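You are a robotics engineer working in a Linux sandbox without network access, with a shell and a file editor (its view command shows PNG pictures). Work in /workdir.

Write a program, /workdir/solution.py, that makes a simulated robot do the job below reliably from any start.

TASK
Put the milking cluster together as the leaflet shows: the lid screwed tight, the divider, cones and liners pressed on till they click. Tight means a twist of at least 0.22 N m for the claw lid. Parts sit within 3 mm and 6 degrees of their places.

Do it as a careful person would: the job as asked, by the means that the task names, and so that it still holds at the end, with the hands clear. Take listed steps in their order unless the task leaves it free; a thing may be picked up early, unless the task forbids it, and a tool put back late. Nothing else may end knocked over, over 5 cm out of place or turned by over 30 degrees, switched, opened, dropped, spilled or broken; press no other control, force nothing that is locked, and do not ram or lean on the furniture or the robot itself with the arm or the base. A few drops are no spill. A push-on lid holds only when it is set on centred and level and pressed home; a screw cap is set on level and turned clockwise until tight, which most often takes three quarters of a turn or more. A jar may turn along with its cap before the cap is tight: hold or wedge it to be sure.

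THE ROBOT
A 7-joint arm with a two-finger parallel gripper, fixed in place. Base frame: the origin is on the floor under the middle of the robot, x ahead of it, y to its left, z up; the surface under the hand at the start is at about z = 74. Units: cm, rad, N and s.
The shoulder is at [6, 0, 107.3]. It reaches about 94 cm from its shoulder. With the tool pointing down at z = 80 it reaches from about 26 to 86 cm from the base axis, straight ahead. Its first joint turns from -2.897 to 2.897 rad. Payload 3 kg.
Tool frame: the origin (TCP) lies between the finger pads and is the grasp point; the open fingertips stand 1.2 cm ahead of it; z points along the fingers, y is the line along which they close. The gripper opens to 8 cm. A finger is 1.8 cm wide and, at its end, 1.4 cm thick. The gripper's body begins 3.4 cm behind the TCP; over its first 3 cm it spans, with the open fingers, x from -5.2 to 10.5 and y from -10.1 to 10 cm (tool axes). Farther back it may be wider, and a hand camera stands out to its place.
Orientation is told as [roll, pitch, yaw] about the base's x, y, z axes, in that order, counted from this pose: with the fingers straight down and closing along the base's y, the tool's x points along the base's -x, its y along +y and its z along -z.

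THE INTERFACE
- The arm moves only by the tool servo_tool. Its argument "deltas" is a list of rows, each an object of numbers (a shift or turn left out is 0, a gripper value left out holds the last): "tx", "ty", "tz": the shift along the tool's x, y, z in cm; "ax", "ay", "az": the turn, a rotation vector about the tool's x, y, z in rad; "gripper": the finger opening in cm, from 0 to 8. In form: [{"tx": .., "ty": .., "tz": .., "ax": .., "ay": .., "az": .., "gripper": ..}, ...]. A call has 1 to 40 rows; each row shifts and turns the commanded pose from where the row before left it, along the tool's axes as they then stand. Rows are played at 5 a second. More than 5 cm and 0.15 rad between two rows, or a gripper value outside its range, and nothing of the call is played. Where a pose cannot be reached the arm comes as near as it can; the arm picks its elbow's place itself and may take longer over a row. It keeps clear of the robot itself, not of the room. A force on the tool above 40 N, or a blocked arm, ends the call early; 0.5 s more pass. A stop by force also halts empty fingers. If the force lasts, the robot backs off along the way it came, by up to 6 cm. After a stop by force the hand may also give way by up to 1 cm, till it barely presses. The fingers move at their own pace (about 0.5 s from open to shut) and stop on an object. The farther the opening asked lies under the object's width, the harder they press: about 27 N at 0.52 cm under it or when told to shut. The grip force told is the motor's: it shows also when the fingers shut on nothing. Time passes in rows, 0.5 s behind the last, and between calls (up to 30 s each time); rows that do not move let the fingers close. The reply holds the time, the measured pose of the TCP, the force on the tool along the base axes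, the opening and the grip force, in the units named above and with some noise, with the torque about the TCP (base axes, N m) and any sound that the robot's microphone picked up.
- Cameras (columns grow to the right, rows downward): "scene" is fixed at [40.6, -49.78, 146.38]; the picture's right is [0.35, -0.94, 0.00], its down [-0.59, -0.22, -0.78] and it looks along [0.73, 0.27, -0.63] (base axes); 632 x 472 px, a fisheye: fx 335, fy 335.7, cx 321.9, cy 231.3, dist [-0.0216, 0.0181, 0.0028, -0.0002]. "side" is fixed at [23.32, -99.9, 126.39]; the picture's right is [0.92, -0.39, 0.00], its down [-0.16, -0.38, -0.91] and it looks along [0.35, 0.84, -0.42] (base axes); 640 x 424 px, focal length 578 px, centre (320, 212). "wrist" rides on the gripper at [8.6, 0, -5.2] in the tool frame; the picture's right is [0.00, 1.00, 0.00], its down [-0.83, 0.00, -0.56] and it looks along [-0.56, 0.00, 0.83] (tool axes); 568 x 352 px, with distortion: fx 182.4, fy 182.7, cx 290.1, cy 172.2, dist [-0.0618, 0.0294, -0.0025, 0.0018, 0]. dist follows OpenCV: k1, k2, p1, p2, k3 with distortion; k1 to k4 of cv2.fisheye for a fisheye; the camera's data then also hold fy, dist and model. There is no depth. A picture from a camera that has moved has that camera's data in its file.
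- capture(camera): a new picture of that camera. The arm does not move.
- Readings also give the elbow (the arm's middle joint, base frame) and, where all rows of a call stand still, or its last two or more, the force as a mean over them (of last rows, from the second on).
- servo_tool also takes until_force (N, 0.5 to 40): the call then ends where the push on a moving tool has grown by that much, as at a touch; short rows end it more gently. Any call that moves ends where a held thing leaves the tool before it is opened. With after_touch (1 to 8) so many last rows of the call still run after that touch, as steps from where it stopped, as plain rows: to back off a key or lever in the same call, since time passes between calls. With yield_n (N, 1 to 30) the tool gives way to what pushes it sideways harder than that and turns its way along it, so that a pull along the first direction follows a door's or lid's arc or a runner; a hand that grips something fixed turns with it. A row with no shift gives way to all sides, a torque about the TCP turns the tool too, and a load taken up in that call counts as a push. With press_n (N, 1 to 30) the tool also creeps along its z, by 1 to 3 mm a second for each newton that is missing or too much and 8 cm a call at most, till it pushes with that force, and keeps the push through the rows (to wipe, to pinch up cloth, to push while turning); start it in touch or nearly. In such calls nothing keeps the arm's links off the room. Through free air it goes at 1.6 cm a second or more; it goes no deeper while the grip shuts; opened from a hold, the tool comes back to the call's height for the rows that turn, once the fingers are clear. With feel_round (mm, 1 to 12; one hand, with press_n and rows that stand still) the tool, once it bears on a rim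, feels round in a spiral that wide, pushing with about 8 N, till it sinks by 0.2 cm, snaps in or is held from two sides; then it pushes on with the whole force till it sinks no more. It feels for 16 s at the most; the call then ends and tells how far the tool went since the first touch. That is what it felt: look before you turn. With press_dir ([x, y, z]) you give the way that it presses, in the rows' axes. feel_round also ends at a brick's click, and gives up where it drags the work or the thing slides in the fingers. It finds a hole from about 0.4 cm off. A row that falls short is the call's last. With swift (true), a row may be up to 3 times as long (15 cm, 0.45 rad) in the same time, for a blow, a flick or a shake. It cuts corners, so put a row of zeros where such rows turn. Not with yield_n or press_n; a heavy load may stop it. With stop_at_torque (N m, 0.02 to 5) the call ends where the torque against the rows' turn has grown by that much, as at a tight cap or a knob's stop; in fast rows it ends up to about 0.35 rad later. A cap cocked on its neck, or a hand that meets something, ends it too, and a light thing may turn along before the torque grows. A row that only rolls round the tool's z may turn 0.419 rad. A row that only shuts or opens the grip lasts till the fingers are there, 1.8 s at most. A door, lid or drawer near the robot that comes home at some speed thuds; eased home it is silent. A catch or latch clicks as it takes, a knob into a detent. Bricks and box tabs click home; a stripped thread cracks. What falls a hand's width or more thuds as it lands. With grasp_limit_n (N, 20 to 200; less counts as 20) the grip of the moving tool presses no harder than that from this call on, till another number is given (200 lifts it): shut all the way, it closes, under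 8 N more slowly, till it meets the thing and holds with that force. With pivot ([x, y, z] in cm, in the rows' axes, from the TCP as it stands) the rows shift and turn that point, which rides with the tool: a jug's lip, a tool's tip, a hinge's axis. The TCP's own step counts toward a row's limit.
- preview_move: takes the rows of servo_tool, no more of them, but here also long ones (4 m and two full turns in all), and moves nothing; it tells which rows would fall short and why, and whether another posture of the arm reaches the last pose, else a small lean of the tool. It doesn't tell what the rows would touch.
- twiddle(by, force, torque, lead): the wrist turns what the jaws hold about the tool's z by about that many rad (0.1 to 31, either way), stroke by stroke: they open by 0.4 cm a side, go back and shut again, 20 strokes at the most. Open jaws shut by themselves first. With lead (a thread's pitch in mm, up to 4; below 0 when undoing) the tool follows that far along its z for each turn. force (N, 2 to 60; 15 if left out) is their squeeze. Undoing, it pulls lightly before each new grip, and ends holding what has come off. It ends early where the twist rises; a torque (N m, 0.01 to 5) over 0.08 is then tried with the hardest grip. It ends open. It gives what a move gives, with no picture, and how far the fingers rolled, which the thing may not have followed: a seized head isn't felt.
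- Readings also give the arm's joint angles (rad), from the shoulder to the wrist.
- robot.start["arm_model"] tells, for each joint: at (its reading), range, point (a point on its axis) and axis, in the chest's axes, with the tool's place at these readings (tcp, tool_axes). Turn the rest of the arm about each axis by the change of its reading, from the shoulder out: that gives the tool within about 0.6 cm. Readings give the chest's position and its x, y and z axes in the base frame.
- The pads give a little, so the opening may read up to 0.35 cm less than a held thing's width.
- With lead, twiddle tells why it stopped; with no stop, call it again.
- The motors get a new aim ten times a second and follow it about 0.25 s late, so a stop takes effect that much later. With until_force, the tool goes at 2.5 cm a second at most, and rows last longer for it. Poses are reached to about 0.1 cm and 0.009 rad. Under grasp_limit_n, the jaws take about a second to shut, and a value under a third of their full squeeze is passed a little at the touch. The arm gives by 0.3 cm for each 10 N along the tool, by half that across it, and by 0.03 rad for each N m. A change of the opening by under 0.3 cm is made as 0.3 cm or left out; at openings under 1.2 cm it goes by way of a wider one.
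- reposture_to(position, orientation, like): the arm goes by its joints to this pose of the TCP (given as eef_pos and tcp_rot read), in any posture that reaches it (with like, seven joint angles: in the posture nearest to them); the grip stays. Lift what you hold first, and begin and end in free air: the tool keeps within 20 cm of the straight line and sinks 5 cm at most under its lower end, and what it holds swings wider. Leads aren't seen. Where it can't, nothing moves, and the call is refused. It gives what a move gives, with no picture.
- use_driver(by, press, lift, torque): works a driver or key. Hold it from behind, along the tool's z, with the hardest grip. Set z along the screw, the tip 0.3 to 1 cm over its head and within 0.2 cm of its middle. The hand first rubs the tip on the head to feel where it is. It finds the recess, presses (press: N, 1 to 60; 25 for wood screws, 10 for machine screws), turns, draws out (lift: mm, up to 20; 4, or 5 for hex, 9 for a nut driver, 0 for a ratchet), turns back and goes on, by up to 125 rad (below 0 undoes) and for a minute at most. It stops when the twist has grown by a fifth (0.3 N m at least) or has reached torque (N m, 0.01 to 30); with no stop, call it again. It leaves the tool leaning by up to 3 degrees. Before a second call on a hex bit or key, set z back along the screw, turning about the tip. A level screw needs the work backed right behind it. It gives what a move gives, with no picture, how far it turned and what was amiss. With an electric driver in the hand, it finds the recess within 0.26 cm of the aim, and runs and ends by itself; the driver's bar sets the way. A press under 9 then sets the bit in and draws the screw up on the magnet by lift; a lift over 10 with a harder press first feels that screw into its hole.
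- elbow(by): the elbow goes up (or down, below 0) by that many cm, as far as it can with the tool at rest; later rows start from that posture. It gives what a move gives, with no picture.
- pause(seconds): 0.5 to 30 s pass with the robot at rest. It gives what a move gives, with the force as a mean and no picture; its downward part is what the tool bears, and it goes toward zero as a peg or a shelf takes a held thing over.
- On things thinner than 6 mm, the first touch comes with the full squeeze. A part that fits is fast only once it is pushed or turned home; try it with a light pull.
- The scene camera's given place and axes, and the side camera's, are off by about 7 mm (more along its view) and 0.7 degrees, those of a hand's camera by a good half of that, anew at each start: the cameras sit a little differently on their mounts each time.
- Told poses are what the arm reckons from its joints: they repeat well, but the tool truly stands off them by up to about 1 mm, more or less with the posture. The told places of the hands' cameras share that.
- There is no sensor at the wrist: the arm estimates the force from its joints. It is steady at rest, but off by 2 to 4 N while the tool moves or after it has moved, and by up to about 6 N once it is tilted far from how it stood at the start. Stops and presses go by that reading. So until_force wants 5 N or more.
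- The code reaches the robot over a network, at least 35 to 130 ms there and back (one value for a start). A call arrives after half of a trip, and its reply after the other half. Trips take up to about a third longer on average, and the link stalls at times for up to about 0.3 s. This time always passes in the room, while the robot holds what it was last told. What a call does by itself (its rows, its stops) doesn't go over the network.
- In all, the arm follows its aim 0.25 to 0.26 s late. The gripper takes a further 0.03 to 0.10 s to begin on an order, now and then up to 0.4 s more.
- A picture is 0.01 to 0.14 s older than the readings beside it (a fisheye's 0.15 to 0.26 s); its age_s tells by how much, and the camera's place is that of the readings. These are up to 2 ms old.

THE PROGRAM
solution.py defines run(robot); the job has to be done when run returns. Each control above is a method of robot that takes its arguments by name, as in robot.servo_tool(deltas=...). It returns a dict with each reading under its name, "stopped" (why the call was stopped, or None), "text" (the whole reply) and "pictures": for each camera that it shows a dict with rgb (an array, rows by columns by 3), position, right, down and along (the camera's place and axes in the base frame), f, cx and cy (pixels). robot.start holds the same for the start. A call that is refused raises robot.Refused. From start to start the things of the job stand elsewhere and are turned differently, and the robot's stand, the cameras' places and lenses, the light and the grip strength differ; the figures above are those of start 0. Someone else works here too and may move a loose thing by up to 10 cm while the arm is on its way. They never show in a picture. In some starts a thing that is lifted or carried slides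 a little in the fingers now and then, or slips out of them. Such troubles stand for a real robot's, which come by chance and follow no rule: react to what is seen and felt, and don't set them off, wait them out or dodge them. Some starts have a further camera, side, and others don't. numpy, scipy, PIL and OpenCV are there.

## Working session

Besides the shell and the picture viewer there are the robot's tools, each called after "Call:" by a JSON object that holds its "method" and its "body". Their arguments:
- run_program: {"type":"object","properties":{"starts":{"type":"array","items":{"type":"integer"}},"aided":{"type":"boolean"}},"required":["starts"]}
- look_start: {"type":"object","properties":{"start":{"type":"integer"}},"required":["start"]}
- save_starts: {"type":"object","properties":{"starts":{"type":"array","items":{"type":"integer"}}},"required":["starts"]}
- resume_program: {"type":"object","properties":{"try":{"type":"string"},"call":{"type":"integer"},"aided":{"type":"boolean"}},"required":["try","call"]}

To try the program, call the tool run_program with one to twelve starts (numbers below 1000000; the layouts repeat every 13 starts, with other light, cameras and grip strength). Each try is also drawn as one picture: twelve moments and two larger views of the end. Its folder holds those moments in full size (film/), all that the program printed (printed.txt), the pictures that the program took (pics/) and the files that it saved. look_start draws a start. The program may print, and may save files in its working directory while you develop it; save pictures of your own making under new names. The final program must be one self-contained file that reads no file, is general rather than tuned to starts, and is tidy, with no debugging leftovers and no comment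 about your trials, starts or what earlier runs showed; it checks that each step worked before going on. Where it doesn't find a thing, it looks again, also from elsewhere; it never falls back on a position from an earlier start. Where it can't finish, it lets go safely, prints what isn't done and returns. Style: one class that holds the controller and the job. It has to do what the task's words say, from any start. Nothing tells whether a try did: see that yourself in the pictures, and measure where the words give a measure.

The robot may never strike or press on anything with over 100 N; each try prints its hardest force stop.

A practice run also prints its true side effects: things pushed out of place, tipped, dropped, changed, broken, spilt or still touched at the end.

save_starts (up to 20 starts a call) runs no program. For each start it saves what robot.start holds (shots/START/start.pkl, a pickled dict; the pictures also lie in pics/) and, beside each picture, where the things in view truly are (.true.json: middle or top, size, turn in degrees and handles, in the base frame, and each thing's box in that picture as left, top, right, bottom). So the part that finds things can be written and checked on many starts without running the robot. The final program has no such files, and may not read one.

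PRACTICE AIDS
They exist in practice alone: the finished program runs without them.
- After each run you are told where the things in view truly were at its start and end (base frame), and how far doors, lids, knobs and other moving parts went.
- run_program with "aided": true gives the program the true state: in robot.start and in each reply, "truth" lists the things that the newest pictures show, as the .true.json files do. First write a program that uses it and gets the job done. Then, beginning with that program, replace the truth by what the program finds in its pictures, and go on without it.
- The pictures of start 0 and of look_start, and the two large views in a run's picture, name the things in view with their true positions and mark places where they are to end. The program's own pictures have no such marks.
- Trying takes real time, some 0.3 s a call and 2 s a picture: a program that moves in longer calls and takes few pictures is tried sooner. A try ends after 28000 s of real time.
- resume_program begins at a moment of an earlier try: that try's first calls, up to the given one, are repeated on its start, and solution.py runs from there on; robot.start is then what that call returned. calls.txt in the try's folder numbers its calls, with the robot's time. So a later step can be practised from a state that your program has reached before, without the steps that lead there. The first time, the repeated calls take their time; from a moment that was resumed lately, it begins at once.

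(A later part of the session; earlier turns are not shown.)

Call:
{"method": "run_program", "body": {"starts": [0,1,4], "aided": true}}

```text
start 0: the program ran to its end; ended at 3219 s after 2669 calls; force stops 7, the hardest at 72 N; side effects: none; picture: runs/025_start0/film.png
truly, at the start (base frame, cm): valve ball middle [47.2, 1.0, 75.0], turned -31.0 degrees; claw seal middle [77.7, 34.6, 75.8], turned -91.0 degrees; teat cup shell middle [64.7, -39.8, 79.9], turned 9.0 degrees; teat cup shell middle [64.4, -27.6, 79.9], turned 6.0 degrees; teat cup shell middle [60.6, -56.7, 79.9], turned 172.0 degrees; teat cup shell middle [88.1, -41.3, 79.9], turned 78.0 degrees; claw lid middle [59.2, 8.3, 76.0], turned 28.0 degrees; air divider middle [65.9, -20.2, 75.1], turned 21.0 degrees; amber sight cone middle [59.8, 20.1, 76.1], turned -70.0 degrees; teat cup liner middle [88.4, -33.3, 76.2], turned 29.0 degrees; amber sight cone middle [78.3, 7.8, 76.1], turned -77.0 degrees; teat cup liner middle [60.4, -5.6, 79.3], turned 79.0 degrees; amber sight cone middle [87.5, 24.0, 76.1], turned -6.0 degrees; teat cup liner middle [51.8, -23.9, 76.1], turned 109.0 degrees; amber sight cone middle [63.7, 33.6, 76.1], turned -38.0 degrees; teat cup liner middle [51.4, -40.3, 76.1], turned -81.0 degrees
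truly, at the end (base frame, cm): valve ball middle [67.0, -8.0, 77.2], turned -76.0 degrees; claw seal middle [67.0, -8.0, 78.7], turned -168.0 degrees; teat cup shell middle [72.8, -14.4, 86.4], turned -88.0 degrees; teat cup shell middle [72.9, -1.7, 86.4], turned -88.0 degrees; teat cup shell middle [68.1, -0.7, 80.6], turned 84.0 degrees; teat cup shell middle [62.2, 15.5, 75.8], turned 112.0 degrees; claw lid middle [67.0, -8.0, 80.9], turned -170.0 degrees; air divider middle [67.0, -8.0, 83.0], turned 1.0 degrees; amber sight cone middle [73.4, -14.4, 80.2], turned -118.0 degrees; teat cup liner middle [88.4, -33.2, 76.2], turned 29.0 degrees; amber sight cone middle [73.4, -1.6, 80.2], turned -92.0 degrees; teat cup liner middle [49.5, 33.7, 76.1], turned -17.0 degrees; amber sight cone middle [60.6, -14.4, 80.2], turned -22.0 degrees; teat cup liner middle [51.6, -23.9, 76.1], turned 126.0 degrees; amber sight cone middle [60.6, -1.6, 80.2], turned -107.0 degrees; teat cup liner middle [51.4, -40.3, 76.1], turned -81.0 degrees

start 1: the program ran to its end; ended at 377 s after 283 calls; force stops 0; side effects: none; picture: runs/025_start1/film.png
truly, at the start (base frame, cm): valve ball middle [59.7, 5.9, 75.0], turned -165.0 degrees; claw seal middle [78.0, 30.0, 75.8], turned -90.0 degrees; teat cup shell middle [78.3, -3.0, 79.9], turned 69.0 degrees; teat cup shell middle [46.6, -18.8, 79.9], turned -139.0 degrees; teat cup shell middle [67.5, -27.8, 79.9], turned -62.0 degrees; teat cup shell middle [57.6, -41.8, 79.9], turned 157.0 degrees; claw lid middle [92.0, 21.4, 76.0], turned -101.0 degrees; air divider middle [67.7, -14.0, 75.6], turned -45.0 degrees; amber sight cone middle [47.8, 22.2, 76.1], turned -16.0 degrees; teat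 cup liner middle [53.4, -3.9, 76.1], turned 93.0 degrees; amber sight cone middle [64.9, 20.9, 76.1], turned 88.0 degrees; teat cup liner middle [54.4, -17.3, 76.3], turned 75.0 degrees; amber sight cone middle [67.8, 12.5, 76.1], turned 119.0 degrees; teat cup liner middle [78.3, -14.3, 76.1], turned 114.0 degrees; amber sight cone middle [57.1, 22.7, 76.1], turned -120.0 degrees; teat cup liner middle [71.7, -55.4, 76.1], turned -165.0 degrees
truly, at the end (base frame, cm): valve ball middle [67.0, -8.1, 77.2], turned -124.0 degrees; claw seal middle [67.0, -8.0, 78.7], turned -165.0 degrees; teat cup shell middle [78.3, -3.0, 79.9], turned 69.0 degrees; teat cup shell middle [46.6, -18.8, 79.9], turned -139.0 degrees; teat cup shell middle [67.5, -27.8, 79.9], turned -62.0 degrees; teat cup shell middle [57.6, -41.8, 79.9], turned 157.0 degrees; claw lid middle [55.5, 13.6, 76.0], turned -42.0 degrees; air divider middle [67.7, -14.0, 75.6], turned -45.0 degrees; amber sight cone middle [47.8, 22.2, 76.1], turned -16.0 degrees; teat cup liner middle [53.4, -3.9, 76.1], turned 93.0 degrees; amber sight cone middle [64.9, 20.9, 76.1], turned 88.0 degrees; teat cup liner middle [54.4, -17.3, 76.3], turned 75.0 degrees; amber sight cone middle [67.8, 12.5, 76.1], turned 119.0 degrees; teat cup liner middle [46.2, -55.2, 76.1], turned -125.0 degrees; amber sight cone middle [57.1, 22.7, 76.1], turned -120.0 degrees; teat cup liner middle [71.7, -55.4, 76.1], turned -165.0 degrees

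start 4: the program ran to its end; ended at 1815 s after 1392 calls; force stops 1, the hardest at 40 N; side effects: none; picture: runs/025_start4/film.png
truly, at the start (base frame, cm): valve ball middle [49.0, 22.6, 75.0], turned 124.0 degrees; claw seal middle [78.7, 40.1, 75.8], turned -90.0 degrees; teat cup shell middle [50.6, 4.7, 79.9], turned 50.0 degrees; teat cup shell middle [62.5, -20.6, 79.9], turned 103.0 degrees; teat cup shell middle [57.7, -29.4, 79.9], turned 125.0 degrees; teat cup shell middle [66.9, -39.8, 79.9], turned 75.0 degrees; claw lid middle [74.4, 24.3, 76.8], turned 6.0 degrees; air divider middle [65.4, 26.0, 75.1], turned -43.0 degrees; amber sight cone middle [62.2, 46.9, 76.1], turned -161.0 degrees; teat cup liner middle [78.2, 4.1, 76.1], turned -49.0 degrees; amber sight cone middle [64.8, 34.3, 76.1], turned -106.0 degrees; teat cup liner middle [70.0, -20.1, 76.1], turned 134.0 degrees; amber sight cone middle [57.7, 21.9, 76.1], turned -111.0 degrees; teat cup liner middle [67.3, -13.1, 76.1], turned 148.0 degrees; amber sight cone middle [63.6, 53.4, 76.1], turned -9.0 degrees; teat cup liner middle [85.1, -36.2, 76.3], turned 151.0 degrees
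truly, at the end (base frame, cm): valve ball middle [67.0, 7.0, 77.2], turned 124.0 degrees; claw seal middle [67.0, 7.0, 78.7], turned -61.0 degrees; teat cup shell middle [72.9, 13.4, 86.4], turned -88.0 degrees; teat cup shell middle [72.8, 0.6, 86.4], turned -91.0 degrees; teat cup shell middle [60.0, 13.4, 86.4], turned -90.0 degrees; teat cup shell middle [60.1, 0.5, 86.4], turned -87.0 degrees; claw lid middle [67.0, 7.0, 80.9], turned -170.0 degrees; air divider middle [67.0, 7.0, 83.0], turned -90.0 degrees; amber sight cone middle [60.6, 13.4, 80.2], turned -155.0 degrees; teat cup liner middle [73.4, 0.6, 90.2], turned -75.0 degrees; amber sight cone middle [73.4, 0.6, 80.2], turned -135.0 degrees; teat cup liner middle [73.5, 13.4, 90.2], turned -45.0 degrees; amber sight cone middle [73.4, 13.4, 80.2], turned -151.0 degrees; teat cup liner middle [60.5, 13.4, 90.2], turned 151.0 degrees; amber sight cone middle [60.6, 0.6, 80.2], turned -62.0 degrees; teat cup liner middle [60.6, 0.6, 90.2], turned -94.0 degrees
```

```bash
cd /workdir && ls && wc -l src/*.py && cat lg.sh && tail -15 runs/025_start1/log.txt | cut -c1-220
```

```text
P.pkl
all.sh
base.py
build.sh
c1.py
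d1.py
d2.py
d3.py
d4.py
d5.py
d6.py
d7.py
dv.py
e.py
geo.py
last.py
lg.sh
lib.py
m1.py
m2.py
m3.py
m4.py
mosaic.py
off.py
pics
pv.py
runs
sets.pkl
shots
solution.py
src
src_v0
start0
tt.py
v
   47 src/dev.py
   87 src/explore.py
  165 src/fit.py
  103 src/hand.py
  145 src/job.py
  150 src/job2.py
  124 src/job3.py
  139 src/job4.py
  266 src/job5.py
   96 src/kin.py
   80 src/parts.py
  153 src/search.py
   89 src/shapes.py
 1644 total
#!/bin/sh
# lg.sh RUN [grep pattern] [max lines] [width]
d=$(ls -d /workdir/runs/*$1* | tail -1); grep -E "${2:-.}" $d/log.txt | head -${3:-80} | cut -c1-${4:-200}
 362 c270 p41 TROUBLE no lid can be taken None p [54.36, 12.26, 91.37] F [0.3, 0.3, -0.7] g 7.98/0.0  
 363 c271 p41 TROUBLE no lid can be taken None p [54.36, 12.26, 91.37] F [0.4, 0.3, -0.8] g 7.98/0.1  
 364 c272 p41 TROUBLE no lid can be taken None p [54.36, 12.26, 91.37] F [0.4, 0.3, -0.8] g 7.98/0.0  
 365 c273 p41 TROUBLE no lid can be taken None p [54.36, 12.26, 91.37] F [0.4, 0.5, -0.8] g 7.98/0.1  
 366 c274 p41 TROUBLE no lid can be taken None p [54.36, 12.26, 91.37] F [0.4, 0.3, -0.8] g 7.98/0.1  
 367 c275 p41 TROUBLE no lid can be taken None p [54.36, 12.26, 91.37] F [0.5, 0.4, -0.7] g 7.98/0.0  
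 369 c276 p41 TROUBLE no lid can be taken None p [54.36, 12.26, 91.37] F [0.5, 0.4, -0.8] g 7.98/0.1  
 370 c277 p41 TROUBLE no lid can be taken None p [54.36, 12.26, 91.37] F [0.5, 0.5, -0.6] g 7.98/0.0  
 371 c278 p41 TROUBLE no lid can be taken None p [54.36, 12.26, 91.37] F [0.5, 0.4, -0.7] g 7.98/0.1  
 372 c279 p41 TROUBLE no lid can be taken None p [54.36, 12.26, 91.37] F [0.4, 0.2, -0.8] g 7.98/0.1  
 373 c280 p41 TROUBLE no lid can be taken None p [54.36, 12.26, 91.37] F [0.5, 0.3, -0.8] g 7.98/0.1  
 374 c281 p41 TROUBLE no lid can be taken None p [54.36, 12.26, 91.37] F [0.5, 0.4, -0.7] g 7.98/0.1  
 375 c282 p41 TROUBLE no lid can be taken None p [54.36, 12.26, 91.37] F [0.5, 0.5, -0.7] g 7.98/0.1  
 376 c283 p41 TROUBLE no lid can be taken None p [54.36, 12.26, 91.37] F [0.5, 0.4, -0.8] g 7.98/0.0  
 376 c283 p41 END 16 376.8
```

```bash
cd /workdir && ./lg.sh 025_start0 'TROUBLE|plan|SLID|HEARD' 70 200
```

```text
  89 c69 p18 plan liner [60.45 -5.65 79.3 ] t0 y-0 e0.80 c0.99 m1.24 spare cost 1.4 w5.4 d0.0 lean32 tilt32 []
 160 c103 p23 plan ball [47.25  0.94 75.  ] t0 y0 e0.97 c0.99 m1.45 seat cost 0.9 w2.0 d0.4 lean-8 tilt8 []
 229 c158 p30 plan seal [77.69 34.54 75.8 ] t0 y-0 e0.97 c1.00 m1.44 seat cost 1.0 w0.4 d0.8 lean0 tilt0 []
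 327 c242 p39 plan lid [59.21  8.26 76.  ] t0 y0 e0.85 c0.78 m1.24 seat cost 0.2 w6.0 d0.4 lean0 tilt0 []
 419 c291 p45 plan divider [ 65.96 -20.22  74.98] t4 y22 e0.83 c0.89 m1.30 n194 seat cost 1.7 w2.6 d0.7 lean-8 tilt11 []
 444 c313 p48   SLID
 462 c330 p49 plan cone [78.28  7.79 76.15] t0 y-0 e0.87 c0.61 m0.98 seat cost 0.1 w2.7 d0.3 lean0 tilt0 []
 509 c374 p53 plan cone [59.84 20.11 76.15] t0 y0 e0.86 c0.76 m1.10 seat cost 0.1 w2.7 d0.3 lean0 tilt0 []
 580 c438 p60 plan cone [87.55 23.93 76.15] t0 y0 e0.88 c0.80 m1.16 seat cost 1.0 w2.7 d0.3 lean-16 tilt16 []
 609 c463 p62   HEARD thud
 611 c463 p62 TROUBLE the cone slipped out [72.98  3.28 74.  ] p [72.98, 3.28, 95.46] F [-1.0, -0.3, -0.5] g 0.0/19.3 the held thing left the tool; the commanded pose is now the measured o thud
 631 c479 p65 plan cone [63.7  33.58 76.15] t0 y0 e0.90 c0.93 m1.26 seat cost 0.1 w2.7 d0.3 lean0 tilt0 []
 683 c525 p69 plan cone [83.84 15.88 75.69] t76 y-142 e0.80 c0.52 m0.84 spare cost 4.8 w2.7 d0.7 lean-56 tilt20 []
 721 c560 p74 plan cone [63.31 17.38 76.15] t0 y90 e0.84 c0.97 m0.84 seat cost 0.1 w2.7 d0.3 lean-8 tilt8 []
 771 c607 p78 plan shell [ 64.34 -27.09  79.9 ] t0 y-87 e0.77 c0.77 m1.07 n21 seat cost 0.2 w4.3 d0.0 lean0 tilt0 []
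 830 c661 p84 plan shell [ 64.63 -39.23  79.9 ] t0 y-82 e0.76 c0.76 m1.05 n27 seat cost 0.2 w4.3 d0.0 lean0 tilt0 []
 889 c713 p90 plan shell [ 73.43 -14.46  86.41] t0 y173 e0.81 c0.81 m1.05 n33 seat cost 0.1 w4.3 d0.0 lean0 tilt0 []
 906 c729 p92   HEARD pop
 908 c729 p92 TROUBLE the shell slipped out [ 73.43 -19.92  74.  ] p [73.43, -19.92, 96.45] F [-1.0, 0.0, 0.0] g 0.0/21.6 stopped in row 6: the held thing left the tool; the commanded pose is  pop
1065 c866 p129 plan shell [ 60.61 -57.26  79.9 ] t0 y80 e0.83 c0.83 m1.02 n99 seat cost 0.2 w4.3 d0.0 lean8 tilt8 []
1103 c896 p132 TROUBLE the hand did not get to its place [ 73.42 -14.43  93.01] p [73.7, -14.49, 93.9] F [-1.3, -1.1, 1.9] g 4.16/24.1 stopped in row 2: the force on the tool passed its limit at 49 N 
1120 c911 p135 TROUBLE the shell has not stayed where it was put [64.76 18.94 81.78] p [61.96, 16.17, 95.22] F [-1.6, -0.1, -0.6] g 5.24/0.2  
1287 c1055 p174 plan shell [ 87.5 -41.2  79.9] t0 y62 e0.81 c0.81 m1.12 n25 spare cost 5.2 w4.3 d0.6 lean-48 tilt48 []
1335 c1090 p179 plan shell [63.4  17.64 79.9 ] t0 y30 e0.73 c0.73 m1.12 n5 seat cost 0.3 w4.3 d0.0 lean0 tilt0 []
1373 c1120 p182 TROUBLE the hand did not get to its place [ 73.41 -14.43  93.  ] p [74.07, -14.25, 100.7] F [-2.8, -0.1, 4.4] g 4.16/23.9 stopped in row 3: the force on the tool passed its limit at 58
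1380 c1126 p183   SLID
1552 c1271 p222 plan shell [62.98 17.18 79.9 ] t0 y175 e0.69 c0.69 m1.12 n18 seat cost 0.1 w4.3 d0.0 lean8 tilt8 []
1584 c1294 p224 TROUBLE the force on the tool passed its limit at 72 N (the readings are from after the stop); the commanded pose is now the measured one [ 73.7  -14.05 100.93] p [73.7, -14.05, 100.93
1592 c1300 p225   SLID
1760 c1443 p264 plan shell [62.85 17.53 79.9 ] t0 y-138 e0.69 c0.69 m1.12 n16 seat cost 0.2 w4.3 d0.0 lean8 tilt8 []
1800 c1473 p267 TROUBLE the hand did not get to its place [ 73.44 -14.45  93.  ] p [73.68, -14.58, 93.6] F [-2.1, 0.1, 1.9] g 3.94/26.6 stopped in row 2: the force on the tool passed its limit at 44 N
1821 c1489 p270 TROUBLE the shell has not stayed where it was put [64.3  18.32 79.9 ] p [61.94, 16.23, 95.25] F [-1.2, 0.5, -0.3] g 5.24/0.1  
1997 c1641 p311 plan shell [58.1  28.83 76.21] t90 y136 e0.79 c0.79 m0.96 n15 spare cost 5.1 w4.3 d0.0 lean-88 tilt6 []
2038 c1672 p315 TROUBLE the arm was blocked; the commanded pose is now the measured one [60.68 26.47 85.87] p [60.68, 26.47, 85.87] F [-2.0, -4.2, -1.1] g 5.27/0.0 the arm was blocked; the commanded p
2213 c1821 p354 plan shell [61.24 21.34 79.9 ] t0 y-127 e0.65 c0.65 m0.96 n15 seat cost 0.1 w4.3 d0.0 lean0 tilt0 []
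2250 c1850 p357 TROUBLE the hand did not get to its place [ 73.38 -14.41  92.95] p [73.64, -14.44, 94.17] F [-3.0, 0.1, 4.4] g 4.16/26.7 stopped in row 2: the force on the tool passed its limit at 49 
2269 c1865 p360 TROUBLE the shell has not stayed where it was put [63.37 17.74 78.6 ] p [61.98, 16.18, 95.25] F [-2.6, -0.9, -1.1] g 5.24/0.0  
2437 c2010 p399 plan shell [59.53 26.76 76.18] t93 y-30 e0.58 c0.58 m1.00 n5 spare cost 5.2 w4.3 d0.6 lean-88 tilt11 []
2484 c2046 p404 TROUBLE the shell has not stayed where it was put [61.37 20.35 79.3 ] p [60.11, 20.08, 95.2] F [-2.3, 0.6, -0.7] g 5.24/0.0  
2639 c2182 p441 plan shell [61.38 20.41 79.37] t1 y-91 e0.51 c0.51 m1.00 n6 seat cost 0.3 w4.3 d0.0 lean0 tilt1 []
2656 c2194 p443 TROUBLE the shell is not where it was [61.24 20.61 79.37] p [61.29, 20.5, 87.25] F [-1.8, 0.8, 0.8] g 6.29/0.2  
2825 c2341 p482 plan shell [61.38 20.39 79.42] t1 y-91 e0.49 c0.49 m1.00 n6 seat cost 0.3 w4.3 d0.0 lean-8 tilt7 []
2842 c2353 p484 TROUBLE the shell is not where it was [61.39 20.51 79.42] p [61.45, 20.89, 87.31] F [-1.7, 0.3, 0.1] g 6.29/0.1  
3010 c2498 p523 plan shell [61.38 20.37 79.4 ] t1 y-98 e0.49 c0.49 m1.00 n6 seat cost 0.4 w4.3 d0.0 lean0 tilt1 []
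3023 c2506 p525 TROUBLE the shell is not where it was [61.35 20.18 79.4 ] p [61.51, 20.18, 87.32] F [-2.2, -0.2, 2.4] g 6.29/0.0  
3193 c2652 p564 plan shell [61.39 20.39 79.34] t1 y-82 e0.50 c0.50 m1.00 n6 seat cost 0.2 w4.3 d0.0 lean0 tilt1 []
3217 c2669 p566   HEARD thud
3218 c2669 p566 TROUBLE the shell slipped out [73.21 -3.22 74.  ] p [73.21, -3.22, 107.38] F [-2.5, 0.1, 1.3] g 0.0/19.7 the held thing left the tool; the commanded pose is now the measured o thud
```

```bash
cd /workdir && cat src/job.py src/job2.py
```

```text
class Trouble(Exception):
    """Something went otherwise than planned; `place` is where to look for what may have moved."""

    def __init__(self, what, place=None):
        super().__init__(what)
        self.place = place


class ClusterAssembly:
    """Drives the arm and puts the milking cluster together."""

    def __init__(self, robot):
        self.robot = robot
        self.arm = make_arm(robot.start)
        self.shapes = make_shapes()
        self.things, self.waiting = [], []
        self.claw = self.extent = self.rack_home = None
        self.held = self.in_hand = self.width = None
        self.table, self.table_colour = 74.0, None
        self.mount = np.zeros(6)
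        self.clicked = False
        self.dice = np.random.default_rng(1)
        self.note(robot.start)

    # ------------------------------------------------------------ moving

    def note(self, reply):
        self.reply, self.joints, self.opening = reply, np.array(reply['joint angles']), reply['opening']
        self.tool = pose(reply['eef_pos'], Rotation.from_euler('xyz', reply['tcp_rot']).as_matrix() @ TOOL_DOWN)
        self.clicked |= 'snap' in reply.get('heard', '')
        if self.held and self.opening < 0.4 * self.width:
            lost, self.held = self.held, None
            self.things.remove(lost)
            raise Trouble(f'the {lost.kind} slipped out', self.tool[:3, 3] * (1, 1, 0) + UP * self.table)
        if self.held:
            self.held.pose = self.tool @ self.in_hand
        return reply

    def command(self, name, **arguments):
        return self.note(getattr(self.robot, name)(**arguments))

    def slide(self, goal, step=2.0, **options):
        """Moves the tool along a straight line; gives why it was stopped, if it was."""
        start = self.tool
        shift = goal[:3, 3] - start[:3, 3]
        spin = Rotation.from_matrix(start[:3, :3].T @ goal[:3, :3]).as_rotvec()
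        count = int(min(39, max(np.linalg.norm(shift) / step, np.linalg.norm(spin) / 0.1) + 1))
        rows = [dict(zip(('tx', 'ty', 'tz', 'ax', 'ay', 'az'),
                         (np.r_[shift @ start[:3, :3] @ turn(spin * k / count), spin] / count).tolist()))
                for k in range(count)]
        return self.command('servo_tool', deltas=rows + [{'tz': 0.0}], **options)['stopped']

    def settle(self, goal):
        """Goes to a pose and corrects what the joints leave over."""
        for _ in range(4):
            left = inverse(self.tool) @ goal
            if np.linalg.norm(left[:3, 3]) < 0.04 and Rotation.from_matrix(left[:3, :3]).magnitude() < 0.006:
                return
            if self.slide(goal):
                break
        if np.linalg.norm(self.tool[:3, 3] - goal[:3, 3]) > 0.4:
            raise Trouble('the hand did not get to its place', goal[:3, 3])

    def grip(self, opening):
        self.command('servo_tool', deltas=[{'gripper': float(opening)}, {'tz': 0.0}])

    def obstacles(self, *without):
        return [thing for thing in self.things if all(thing is not other for other in (self.held, *without))]

    def balls(self, opening=None):
        """The balls that cover the hand and what it holds."""
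        balls = hand_balls(self.opening if opening is None else opening)
        if self.held:
            points = apply(self.in_hand, self.held.shape.points[::max(1, len(self.held.shape.points) // 70)])
            balls = np.vstack([balls, np.c_[points, np.full(len(points), 0.3)]])
        return balls

    def room(self, centres, radii, things):
        """For each row of balls: the least gap to the things, and to the table."""
        return (gaps(centres, things) - radii).min(-1), (centres[..., 2] - radii).min(-1) - self.table

    def ways(self, goal):
        """Corners of ways through joint space: straight, arched by the shoulder, or rising straight up at both ends."""
        ends, shoulder = np.array([self.joints, goal]), np.eye(7)[1]
        yield ends
        for lift, height in ((0.08, 0), (0.16, 0), (0.25, 7), (0.35, 14), (0.5, 22)):
            for inset in (0.25, 0):
                yield [ends[0], *(ends + inset * (ends[::-1] - ends) - lift * shoulder), ends[1]]
            if height:
                high = solve_joints(self.arm, raised(forward(self.arm, ends)[:, 7], height), ends)[0]
                yield [ends[0], high[0], high.mean(0) - lift / 2 * shoulder, high[1], ends[1]]

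    def route(self, goal):
        """The first of these ways that keeps well over everything on the table, or else the roomiest free one."""
        balls, best = self.balls(), (-np.inf, None)
        for corners in self.ways(goal):
            frames = forward(self.arm, np.vstack([np.linspace(a, b, int(25 * np.abs(b - a).max()) + 8)
                                                  for a, b in zip(corners, corners[1:])]))
            centres = np.hstack([carried(frames[:, 7], balls[:, :3]), forearm_balls(self.arm, frames)])
            free, height = self.room(centres, np.r_[balls[:, 3], [6.5] * 4], self.obstacles())
            out, home = (np.linalg.norm(centres - centres[end], axis=-1).max(1) for end in (0, -1))
            spare = min((value - np.minimum(wanted, np.minimum(value[0] + slope * out, value[-1] + slope * home))).min()
                        for value, wanted, slope in ((free, 3, 0.15), (height, 13, 0.25)))
            if spare > best[0] and free.min() > min(0.5, free[0] - 0.2, free[-1] - 0.2):
                best = (spare, corners[1:])
            if best[0] > -0.4:
                break
        if best[1] is None:
            raise Trouble('there is no free way')
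        return best[1]

    def hop(self, joints, tool=None, halvings=2):
        tool = forward(self.arm, joints)[0, 7] if tool is None else tool
        angles = Rotation.from_matrix(tool[:3, :3] @ TOOL_DOWN).as_euler('xyz')
        try:
            stopped = self.command('reposture_to', position=tool[:3, 3].tolist(), orientation=angles.tolist(),
                                   like=joints.tolist())['stopped']
        except self.robot.Refused as refusal:
            if not halvings:
                raise Trouble(str(refusal))
            self.hop((self.joints + joints) / 2, None, halvings - 1)
            return self.hop(joints, tool, halvings - 1)
        if stopped:
            raise Trouble(stopped, self.tool[:3, 3])

    def travel(self, tool, joints):
        """Goes to a tool pose through free air, in hops short enough to follow the planned way."""
        way = [self.joints]
        for corner in self.route(joints):
            way += list(np.linspace(way[-1], corner, int(np.abs(corner - way[-1]).max() / 0.8) + 2)[1:])
        for step in way[1:-1]:
            self.hop(step)
        self.hop(joints, tool)

    def reachable(self, tools, balls, things, least):
        """Indices of the tool poses that the arm reaches with that much room; with joints and room for each."""
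        free = np.minimum(*self.room(carried(tools, balls[:, :3]), balls[:, 3], things))
        index = np.flatnonzero((free >= least) & (np.linalg.norm(tools[:, :3, 3] - self.arm.points[0], axis=1) < 95))
        if not len(index):
            return index, np.zeros((0, 7)), free[index]
        joints, arrived = solve_joints(self.arm, tools[index])
        arrived &= np.minimum(*self.room(forearm_balls(self.arm, forward(self.arm, joints)), 6.5, things)) > 0.5
        return index[arrived], joints[arrived], free[index[arrived]]

    # ------------------------------------------------------------ looking

    def picture(self):
        self.command('pause', seconds=0.5)
        view = make_view(self.robot.capture(camera='wrist')['pictures']['wrist'], self.tool, self.opening)
        mount_camera([view], self.mount)
        return view

    def sweep(self, offset=0.0):
        """Pictures of the whole table: outwards from two arcs, and straight down from a far one."""
        tools = []
        for reach, bearings, yaw, lean in ((47, (-48, -24, 0, 24, 48), 0, 0), (68, (36, 12, -12, -36), 0, 0),
                                           (77, (-44, -22, 0, 22, 44), np.pi, -0.42)):
            for bearing in np.radians(bearings) * (1 if self.tool[1, 3] < 0 else -1) + offset:
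                place = self.arm.points[0] * (1, 1, 0) + turn(UP * bearing) @ (reach, 0, self.table + 28)
                tools.append(pose(place, leaning(bearing + yaw, lean)))
        views = []
        for k, joints, _ in zip(*self.reachable(np.array(tools), self.balls(), self.obstacles(), 2)):
            self.travel(tools[k], joints)
            views.append(self.picture())
        return views

    def look_at(self, point, turns, away=24, tilt=0.6, through=None):
        """Pictures of a point from the robot's side turned by each of some angles, or from as near to that as can be."""
        out = point - self.arm.points[0]
        views = []
        for azimuth in np.arctan2(out[1], out[0]) + np.array(turns):
            tools = np.array([viewpoint(point, azimuth + aside, tilt + steeper, away + more) for more in (0, 7, 14)
                              for aside in (0, -0.4, 0.4, -0.9, 0.9, np.pi) for steeper in (0, -0.25, 0.25, -0.5)])
            for k, joints, _ in zip(*self.reachable(tools, self.balls(), self.obstacles(), 3)):
                if through is None or not hidden(point[None], apply(tools[k], CAMERA), self.obstacles(through))[0]:
                    self.travel(tools[k], joints)
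                    views.append(self.picture())
                    break
        return views

    def showing(self, thing, views, most=6):
        """The nearest of the views that have the thing in sight."""
        points = middle(thing) + np.array([[0, 0, 0], [0, 0, thing.shape.reach / 2]])
        views = [view for view in views if sample(view.free, project(view, points)).max() > 0.5
                 and not hidden(points, view.camera[:3, 3], self.obstacles(thing)).all()]
        return sorted(views, key=lambda view: np.linalg.norm(view.camera[:3, 3] - points[0]))[:most]

    def refine(self, thing, views, reaches=(6, 4, 3, 2, 1.5), slack=None):
        """Fits a thing's pose to the views, and notes how well it agrees with them."""
        if not views:
            return 0.0
        others = self.obstacles(thing)
        usual = FLAT if thing.kind in FIXTURES else ROUND if thing.kind == 'ball' else LOOSE
        thing.slack = usual if slack is None else slack
        lines = fit([thing], views, reaches, others)
        shelf = self.table + SHELVES[np.abs(self.table + SHELVES - thing.pose[2, 3]).argmin()]
        if slack is None and usual is not FLAT and tilt_of(thing.pose) < 3.5 and abs(thing.pose[2, 3] - shelf) < 0.3:
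            thing.pose, thing.slack = pose((*middle(thing)[:2], shelf), turn(UP * yaw_of(thing.pose))), FLAT
            lines = fit([thing], views, reaches[-2:], others)
        return judge(lines, self.table_colour)

    def find_nipples(self, thing, views, slack=None):
        if thing.kind in NIPPLES:
            thing.nipples = turn_to_nipples(thing, views, self.obstacles(thing))
            self.refine(thing, views, (2, 1.5), slack)

    def missing(self, kind):
        return KINDS[kind][0] - sum(thing.kind == kind for thing in self.things)

    def find(self, kind, views, area, toppled=False, least=0.5):
        """Adds the missing things of a kind that the views show within the area."""
        wanted, rests = self.missing(kind), KINDS[kind][3]
        floors = self.table + np.array([0] if kind in (*FIXTURES, 'shell') else [0, 0.8, 1.6][:2 + (kind == 'seal')])
        tried = []
        for score, where in proposals(kind, self.shapes[kind], rests if toppled or kind == 'liner' else rests[:1],
                                      views, area, floors, self.table_colour) if wanted and views else ():
            thing = Thing(kind, self.shapes[kind], where)
            if any(clash(thing, other) for other in self.things + [t for t in tried if t.belief > 0.6]):
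                continue
            near = views if kind in FIXTURES else self.showing(thing, views)
            if near:
                self.refine(thing, near)
                if thing.belief > 0.4 or kind == 'divider':
                    self.find_nipples(thing, near)
                thing.merit = thing.belief + 0.3 * score + (min(thing.nipples / 250, 0.4) - 0.3) * (kind == 'divider')
                tried.append(thing)
            if len(tried) > 2 * wanted + (2 if kind in FIXTURES else 8) or sum(t.merit > 1 for t in tried) >= wanted:
                break
        for thing in sorted(tried, key=lambda thing: -thing.merit):
            if self.missing(kind) and thing.merit > least and not any(clash(thing, other) for other in self.things):
                self.things.append(thing)
                print('  found', say(thing))  # dbg

    def confirm(self):
        """Takes a closer look at the parts that were only seen poorly, and forgets those that are not there."""
        for thing in [thing for thing in self.things if thing.kind in STEPS and thing.seat is None and thing.merit < 0.8]:
            views = self.look_at(middle(thing), (-0.7, 0.7), 20, 0.5, thing)
            thing.merit = 1.0
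            self.refine(thing, views, (10, 6, 4, 3, 2, 1.5))
            self.find_nipples(thing, views)
            print('  confirm', say(thing))  # dbg
            if thing.belief < 0.55:
                self.things.remove(thing)

    def refresh(self, views, area, least):
        """Fits anew the loose things that the views show, forgets those that are gone and adds those that are new."""
        for thing in list(self.things):
            near = views if thing.kind in FIXTURES else self.showing(thing, views)
            x, y, _ = middle(thing)
            if thing.seat is None and thing is not self.claw and area[0] < x < area[1] and area[2] < y < area[3]:
                seen = sum(outline(thing, view, self.obstacles(thing)).rim.sum() for view in near)
                if seen > (600 if thing.kind in FIXTURES else 40) and self.refine(thing, near) < 0.45:
                    print('  forget', say(thing))  # dbg
                    self.things.remove(thing)
        for kind in KINDS:
            self.find(kind, views, area, True, least)
        self.confirm()

    def search(self, place=None):
        """Looks round a place for what has changed, and then over the whole table as long as a part is missing."""
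        if place is not None:
            views = self.look_at(np.r_[place[:2], self.table + 3], (0, -1.2, 1.2), 32, 0.45)
            self.refresh(views, (place[0] - 18, place[0] + 18, place[1] - 18, place[1] + 18), 0.62)
        for offset in (0.1, -0.15):
            if any(map(self.missing, STEPS)):
                views = self.sweep(offset) + self.look_at(middle(self.claw), (0.5, -0.5), 30, 0.4)
                self.refresh(views, IN_REACH, 0.5)

    def survey(self):
        """Finds everything on the table, and how the camera truly sits on the hand."""
        views = []
        for offset in (0, 0.2, -0.2):
            views += self.sweep(offset)
            self.table_colour = table_colour(views, self.table)
            self.find('claw', views, IN_REACH, least=0.4)
            if self.things:
                break
        else:
            raise Trouble('the claw is nowhere to be seen')
        self.claw = self.things[0]
        fit([self.claw], views, (6, 4, 3, 2, 1.5), mount=self.mount)
        for kind in FIXTURES:
            self.find(kind, views, IN_REACH)
        views += self.look_at(middle(self.claw), (-1.3, 0, 1.3), 30, 0.75) + self.look_at(middle(self.claw), (0,), 30, 0.2)
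        fit([self.claw], views, (4, 3, 2, 1.5), mount=self.mount)
        for kind in KINDS:
            self.find(kind, views, IN_REACH)
        fit(self.things, views, (3, 2, 1.5), mount=self.mount)
        self.confirm()
        self.search()
        points = np.vstack([apply(thing.pose, thing.shape.points) for thing in self.things])
        self.extent = np.array([points[:, 0].min() + 3, points[:, 0].max() - 3, points[:, 1].min() + 5, points[:, 1].max() - 5])
        print('surveyed', say(self.claw), self.mount, self.extent)  # dbg
```

```bash
cd /workdir && cat src/job3.py src/job4.py
```

```text
    # ------------------------------------------------------------ planning

    def movable(self, thing):
        return thing.kind in (*STEPS, 'rack') and thing.seat is None and thing.moves < 4 and thing not in self.waiting

    def rate(self, tools, width, opening, things):
        """Rates tool poses for taking or leaving a thing: the open hand goes along its axis, the shut one straight up.

        Gives those that can be used, each with a cost and with the movable things that are in its way."""
        wide, shut = hand_balls(opening), hand_balls(width + 0.6)
        index, joints, _ = self.reachable(tools, wide, [thing for thing in things if not self.movable(thing)], 0.08)
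        if not len(index):
            return []
        tools = tools[index]
        back, usable = solve_joints(self.arm, backed(tools, HOVER), joints, 12)
        above, lifted = solve_joints(self.arm, raised(tools, HOVER), joints, 12)
        sweeps = [(wide, backed(tools, away)) for away in (0, 1.5, 4, HOVER)] + [(shut, raised(tools, up)) for up in (0, 2.5, 6)]
        centres = np.hstack([carried(frames, balls[:, :3]) for balls, frames in sweeps])
        radii = np.concatenate([balls[:, 3] for balls, _ in sweeps])
        wanted = np.where(radii > 1.35, 1.5, 0.7)
        tightness = np.maximum(0, wanted + radii + self.table - centres[..., 2])[:, radii > 1.35].max(1)
        usable &= lifted
        blockers = [[] for _ in index]
        for thing in things:
            room = gaps(centres, [thing], 6.5) - radii
            hit = room.min(1) < (0.15 if self.movable(thing) else 0.05)
            tightness = np.maximum(tightness, (wanted - room).max(1) * ~hit)
            usable &= ~hit | self.movable(thing)
            for k in np.flatnonzero(hit):
                blockers[k].append(thing)
        strain = sum(np.maximum(0, 0.35 - np.minimum(q - self.arm.low, self.arm.high - q)).sum(1) for q in (joints, back))
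        cost = 1.2 * tightness + 1.5 * (1 + tools[:, 2, 2]) + strain + 0.1 * np.abs(back - self.joints).max(1)
        return [Record(index=index[k], tool=tools[k], cost=cost[k], blockers=blockers[k], back=back[k], above=above[k],
                       opening=opening) for k in np.flatnonzero(usable)]

    def effort(self, option):
        """An option's cost, with that of moving things out of its way."""
        return option.cost + sum(4 + 2 * thing.moves + 3 * (thing.kind == 'rack') for thing in option.blockers)

    def free_grasps(self, thing, exact):
        """The usable grasps of a thing, the best first."""
        found, every = [], grasps_of(thing, exact)
        for width in {grasp.width for grasp in every}:
            grasps = [grasp for grasp in every if grasp.width == width]
            tools = np.array([grasp.tool for grasp in grasps])
            for spare in (2.0, 1.0):
                opening = min(8, width + spare)
                balls = [(hand_balls(opening), away) for away in (0, 1.5, 4)] + [(hand_balls(width + 0.6), 0)]
                fits = np.flatnonzero(np.min([self.room(carried(backed(tools, away), each[:, :3]), each[:, 3], [thing])[0]
                                              for each, away in balls], 0) > 0.05)
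                for option in self.rate(tools[fits], width, opening, self.obstacles(thing)):
                    grasp = grasps[fits[option.index]]
                    option.cost += grasp.cost + (2 - spare) * 0.7 + min(thing.failures, 2) * self.dice.random()
                    found.append(Record(**{**vars(grasp), **vars(option)}))
        return sorted(found, key=self.effort)

    def placings(self, thing, holds, width, task):
        """For each way of holding the thing, the best way to bring it to one of the task's goals, or None."""
        others = self.obstacles(thing)
        tools = (task.goals[None] @ np.array(holds)[:, None]).reshape(-1, 4, 4)
        best, under = [None] * len(holds), []
        if task.seat is not None:
            path = carried(np.array([raised(task.seat, height) for height in (0, 2, 4, 6)]), thing.shape.points)
            under = [other for other in others if other.seat is None and other.kind in STEPS and gaps(path, [other]).min() < 0.3]
        for option in self.rate(tools, width, min(8, width + 1), others):
            which, k = divmod(option.index, len(task.goals))
            option.goal, option.cost = task.goals[k], option.cost + task.costs[k]
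            option.blockers += [other for other in under if other not in option.blockers]
            if best[which] is None or self.effort(option) < self.effort(best[which]):
                best[which] = option
        return best

    def plan(self, thing, task):
        """The cheapest grasp, with the placing that goes with it, by which the thing gets to a goal of the task."""
        grasps = {}
        for grasp in self.free_grasps(thing, task.seat is not None):
            grasps.setdefault((grasp.hold + 1e-4).round(2).tobytes(), grasp)
        grasps, plans = list(grasps.values()), []
        while grasps and not any(self.effort(plan) < self.effort(grasps[0]) + 1 for plan in plans):
            batch = [grasp for grasp in grasps if grasp.width == grasps[0].width][:12]
            grasps = [grasp for grasp in grasps if not any(grasp is other for other in batch)]
            for grasp, placing in zip(batch, self.placings(thing, [grasp.hold for grasp in batch], batch[0].width, task)):
                if placing:
                    plans.append(Record(thing=thing, task=task, grasp=grasp, cost=grasp.cost + placing.cost,
                                        blockers=grasp.blockers + placing.blockers))
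        return min(plans, key=self.effort, default=None)

    def seats(self, kind):
        step = STEPS[kind]
        return [self.claw.pose @ pose(place + UP * step.home, turn(UP * np.pi)) for place in step.places]

    def seat_task(self, kind, seat):
        """The poses in which a part may be let go on its seat."""
        turns = spun(raised(seat, STEPS[kind].let_go), {'shell': 1, 'divider': 4}.get(kind, 24))
        drops = (0, 0.2, 0.4, 0.6) if kind in ('ball', 'seal') else (0, 0.8) if kind == 'liner' else (0,)
        return Record(seat=seat, goals=np.vstack([raised(turns, drop) for drop in drops]),
                      costs=np.repeat(drops, len(turns)) * 2)

    def spare_task(self, thing):
        """Poses on free and handy spots of the table, away from the claw and from the things that wait for room."""
        spots = np.stack(np.meshgrid(np.arange(*self.extent[:2], 2), np.arange(*self.extent[2:], 2), self.table), -1)
        spots = spots.reshape(-1, 3)
        out = spots[:, :2] - self.arm.points[0, :2]
        others, size = self.obstacles(thing), 5.5 if thing.kind == 'liner' else 3
        low, high = (gaps(spots + UP * height, others, 15) - size for height in (1, 11))
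        border = np.abs(spots[:, [0, 0, 1, 1]] - self.extent).min(1)
        merit = (np.minimum(low, 5) / 2 + np.minimum(high, 9) / 3 + np.minimum(border, 8) / 8 - 10 * (low < 1.5)
                 - ((np.linalg.norm(out, axis=1) - 60) / 10) ** 2 - np.linalg.norm(spots - middle(thing), axis=1) / 60)
        for other in [self.claw, *self.waiting]:
            merit -= np.maximum(0, 12 + other.shape.reach - np.linalg.norm((spots - middle(other))[:, :2], axis=1)) / 2
        goals, costs, best = [], [], merit.max()
        for _ in range(6):
            k = merit.argmax()
            if thing.kind == 'liner':
                for off in np.radians((0, -45, 45, -90, 90)):
                    rest = resting(thing.shape, 78, np.arctan2(out[k, 1], out[k, 0]) + np.pi + off)
                    goals += list(spun(pose(spots[k]) @ rest, 2))
                    costs += [(best - merit[k] + abs(off)) / 2] * 2
            else:
                goals += list(spun(pose(spots[k]), 12))
                costs += [(best - merit[k]) / 2] * 12
            merit[np.linalg.norm(spots - spots[k], axis=1) < 7] = -np.inf
        return Record(seat=None, goals=raised(np.array(goals), 0.15), costs=np.array(costs))

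    # ------------------------------------------------------------ handling

    def track(self, thing):
        """Follows a resting thing in a new picture; gives the motion by which its pose was corrected."""
        before = thing.pose
        self.refine(thing, [self.picture()], (10, 6, 4, 3, 2, 1.5), LEVEL if thing.kind == 'ball' else FLAT)
        motion = thing.pose @ inverse(before)
        shift = np.linalg.norm(middle(thing) - apply(inverse(motion), middle(thing)))
        print('  track', say(thing), 'shift %.2f turn %.1f' % (shift, np.degrees(yaw_of(motion))), true_pose(self, thing))  # dbg
        if not in_sight(thing):
            thing.pose = before
            raise Trouble(f'the {thing.kind} is not where it was', middle(thing))
        if shift > 0.8 or abs(yaw_of(motion)) > 0.25:
            raise Trouble(f'the {thing.kind} has moved', middle(thing))
        return motion

    def pick(self, thing, grasp):
        self.grip(grasp.opening)
        self.travel(backed(grasp.tool, HOVER), grasp.back)
        tool = self.track(thing) @ grasp.tool
        self.settle(backed(tool, 3.5))
        tool = self.track(thing) @ tool
        self.settle(backed(tool, 3))
        if self.slide(tool, 0.5, until_force=9) and np.linalg.norm(self.tool[:3, 3] - tool[:3, 3]) > 0.3:
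            raise Trouble(f'the fingers met something at the {thing.kind}', middle(thing))
        self.settle(tool)
        in_hand = pose((inverse(self.tool) @ tool)[:3, 3] * (1, 0, 1)) @ inverse(grasp.hold)
        self.grip(0)
        print('  gripped', brief(self))  # dbg
        if not 0.5 * grasp.width < self.opening < grasp.width + 0.4:
            raise Trouble(f'the fingers missed the {thing.kind}', middle(thing))
        self.held, self.in_hand, self.width = thing, in_hand, grasp.width
        thing.seat, thing.fast = None, False
        self.lift()

    def lift(self):
        """Raises what is held, drawing it out sideways first where something stands over it."""
        ways = [[UP * 1, UP * 1, UP * HOVER]]
        ways += [[UP * 1, UP * 1.5 + aside, UP * HOVER + aside] for length in (2, 4, 7)
                 for aside in spun(np.eye(4), 12)[:, :3, 0] * length]
        balls, merits = self.balls(), []
        for way in ways:
            shifts = np.vstack([np.linspace(a, b, 6) for a, b in zip(way, way[1:])])
            free = self.room(apply(self.tool, balls[:, :3]) + shifts[:, None], balls[:, 3], self.obstacles())[0]
            merits.append(np.minimum(free, 0.4).mean() + min(free.min(), 0.1) - 0.01 * np.linalg.norm(way[-1][:2]))
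        ends = np.array([pose(way[-1]) @ self.tool for way in ways])
        best = np.argmax(merits + 10.0 * solve_joints(self.arm, ends, self.joints)[1])
        start = self.tool
        for shift in ways[best] if best else ways[0][2:]:
            self.slide(pose(shift) @ start, 1.2)
        print('  lifted', ways[best][-1], brief(self))  # dbg

    def check_hold(self, view):
        """Measures in a picture how the held thing sits in the fingers, and takes over what has slid."""
        seen = Thing(self.held.kind, self.held.shape, self.in_hand)
        if seen.kind == 'liner':
            seen.shape = make_shape([turned(LINER, np.diag([1, self.opening / self.width, 1, 1]))], cell=0.3)
        seen.slack = np.array([1, 0.02, 1, 0.02, 1e-5 if seen.kind == 'ball' else 0.3, 0.02])
        view = Record(**{**vars(view), 'camera': inverse(view.tool) @ view.camera})
        judge(fit([seen], [view], (12, 8, 5, 3, 2, 1.5)), self.table_colour)
        shift = seen.pose[:3, 3] - self.in_hand[:3, 3]
        sight = unit(self.in_hand[:3, 3] - CAMERA)
        across = np.linalg.norm(shift - (shift @ sight) * sight)
        spin = Rotation.from_matrix(seen.pose[:3, :3] @ self.in_hand[:3, :3].T).as_rotvec()
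        print('  hold', seen.kind, 'e%.2f' % seen.edges, shift, 'across %.2f' % across, np.degrees(spin).round(1), true_hold(self))  # dbg
        if seen.edges > 0.5 and (across > 0.2 or np.linalg.norm(shift) > 0.5 or abs(spin[1]) > 0.07):
            print('  SLID')  # dbg
            self.in_hand = seen.pose

    def bring(self, task):
        """Carries what is held to above a goal of the task."""
        placing = self.placings(self.held, [inverse(self.in_hand)], self.width, task)[0]
        if not placing or placing.blockers:
            raise Trouble(f'there is no way to set the {self.held.kind} down')
        self.travel(raised(placing.tool, HOVER), placing.above)
        return placing

    def let_go(self, opening):
        thing, self.held = self.held, None
        self.grip(opening)
        self.slide(backed(self.tool, HOVER), 1.2)
        return thing

    def set_down(self, task):
        """Puts what is held on a spare spot, and sees how it has come to rest."""
        placing = self.bring(task)
        self.check_hold(self.picture())
        tool = placing.goal @ inverse(self.in_hand)
        self.slide(raised(tool, 1.5))
        self.slide(tool, 0.3, until_force=8)
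        thing = self.let_go(placing.opening)
        thing.pose, thing.moves = raised(placing.goal, -0.15), thing.moves + 1
        views = [self.picture()] + self.look_at(middle(thing), (0.5,), 24, 0.4, thing)
        self.refine(thing, views, (14, 10, 6, 4, 3, 2, 1.5))
        self.find_nipples(thing, views)
        print('  set down', say(thing), true_pose(self, thing))  # dbg
        if thing.belief < 0.6:
            raise Trouble(f'the {thing.kind} has not stayed where it was put', middle(thing))

    def reach_down(self, tools, width, opening, thing):
        """Goes to just above the best of some tool poses on a thing."""
        option = min(self.rate(tools, width, opening, self.obstacles(thing)), key=self.effort, default=None)
        if not option or option.blockers:
            raise Trouble(f'the hand has no room at the {thing.kind}')
        self.grip(opening)
        self.travel(backed(option.tool, HOVER), option.back)
        return option.tool

    def force(self):
        return np.array(self.reply.get('mean force', self.reply['wrist_force']))

    def at_rest(self):
        """The force that the tool reads while it touches nothing; from here on, listens for a click."""
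        self.command('pause', seconds=0.5)
        self.clicked = False
        return self.force()

    def push(self, rest, most, lowest):
        """Pushes down step by step, giving way sideways, until a click, a force or a height of the tool."""
        for _ in range(30):
            force = self.force() - rest
            print('    push', force, brief(self))  # dbg
            if self.clicked or force[2] > most or self.tool[2, 3] < lowest:
                return
            aside = np.clip(force * (1, 1, 0) * 0.008, -0.06, 0.06) * (np.linalg.norm(force) > 5)
            if self.slide(pose(aside - UP * (0.25 if force[2] < 25 else 0.15)) @ self.tool, 0.3) and force[2] > 20:
                return

    def click(self, rest, lowest):
        """Pushes a part home, ending with short strokes if a steady push does not do it; tells whether it clicked."""
        self.push(rest, 33, lowest)
        for stroke in (0.6, 1.0):
            if not self.clicked and self.tool[2, 3] > lowest:
                self.slide(raised(self.tool, -stroke), 2)
                print('    stroke', brief(self))  # dbg
                self.push(rest, 30, lowest)
        self.slide(raised(self.tool, max(0.0, (self.force() - rest)[2] - 3) / 20))
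        return self.clicked
```

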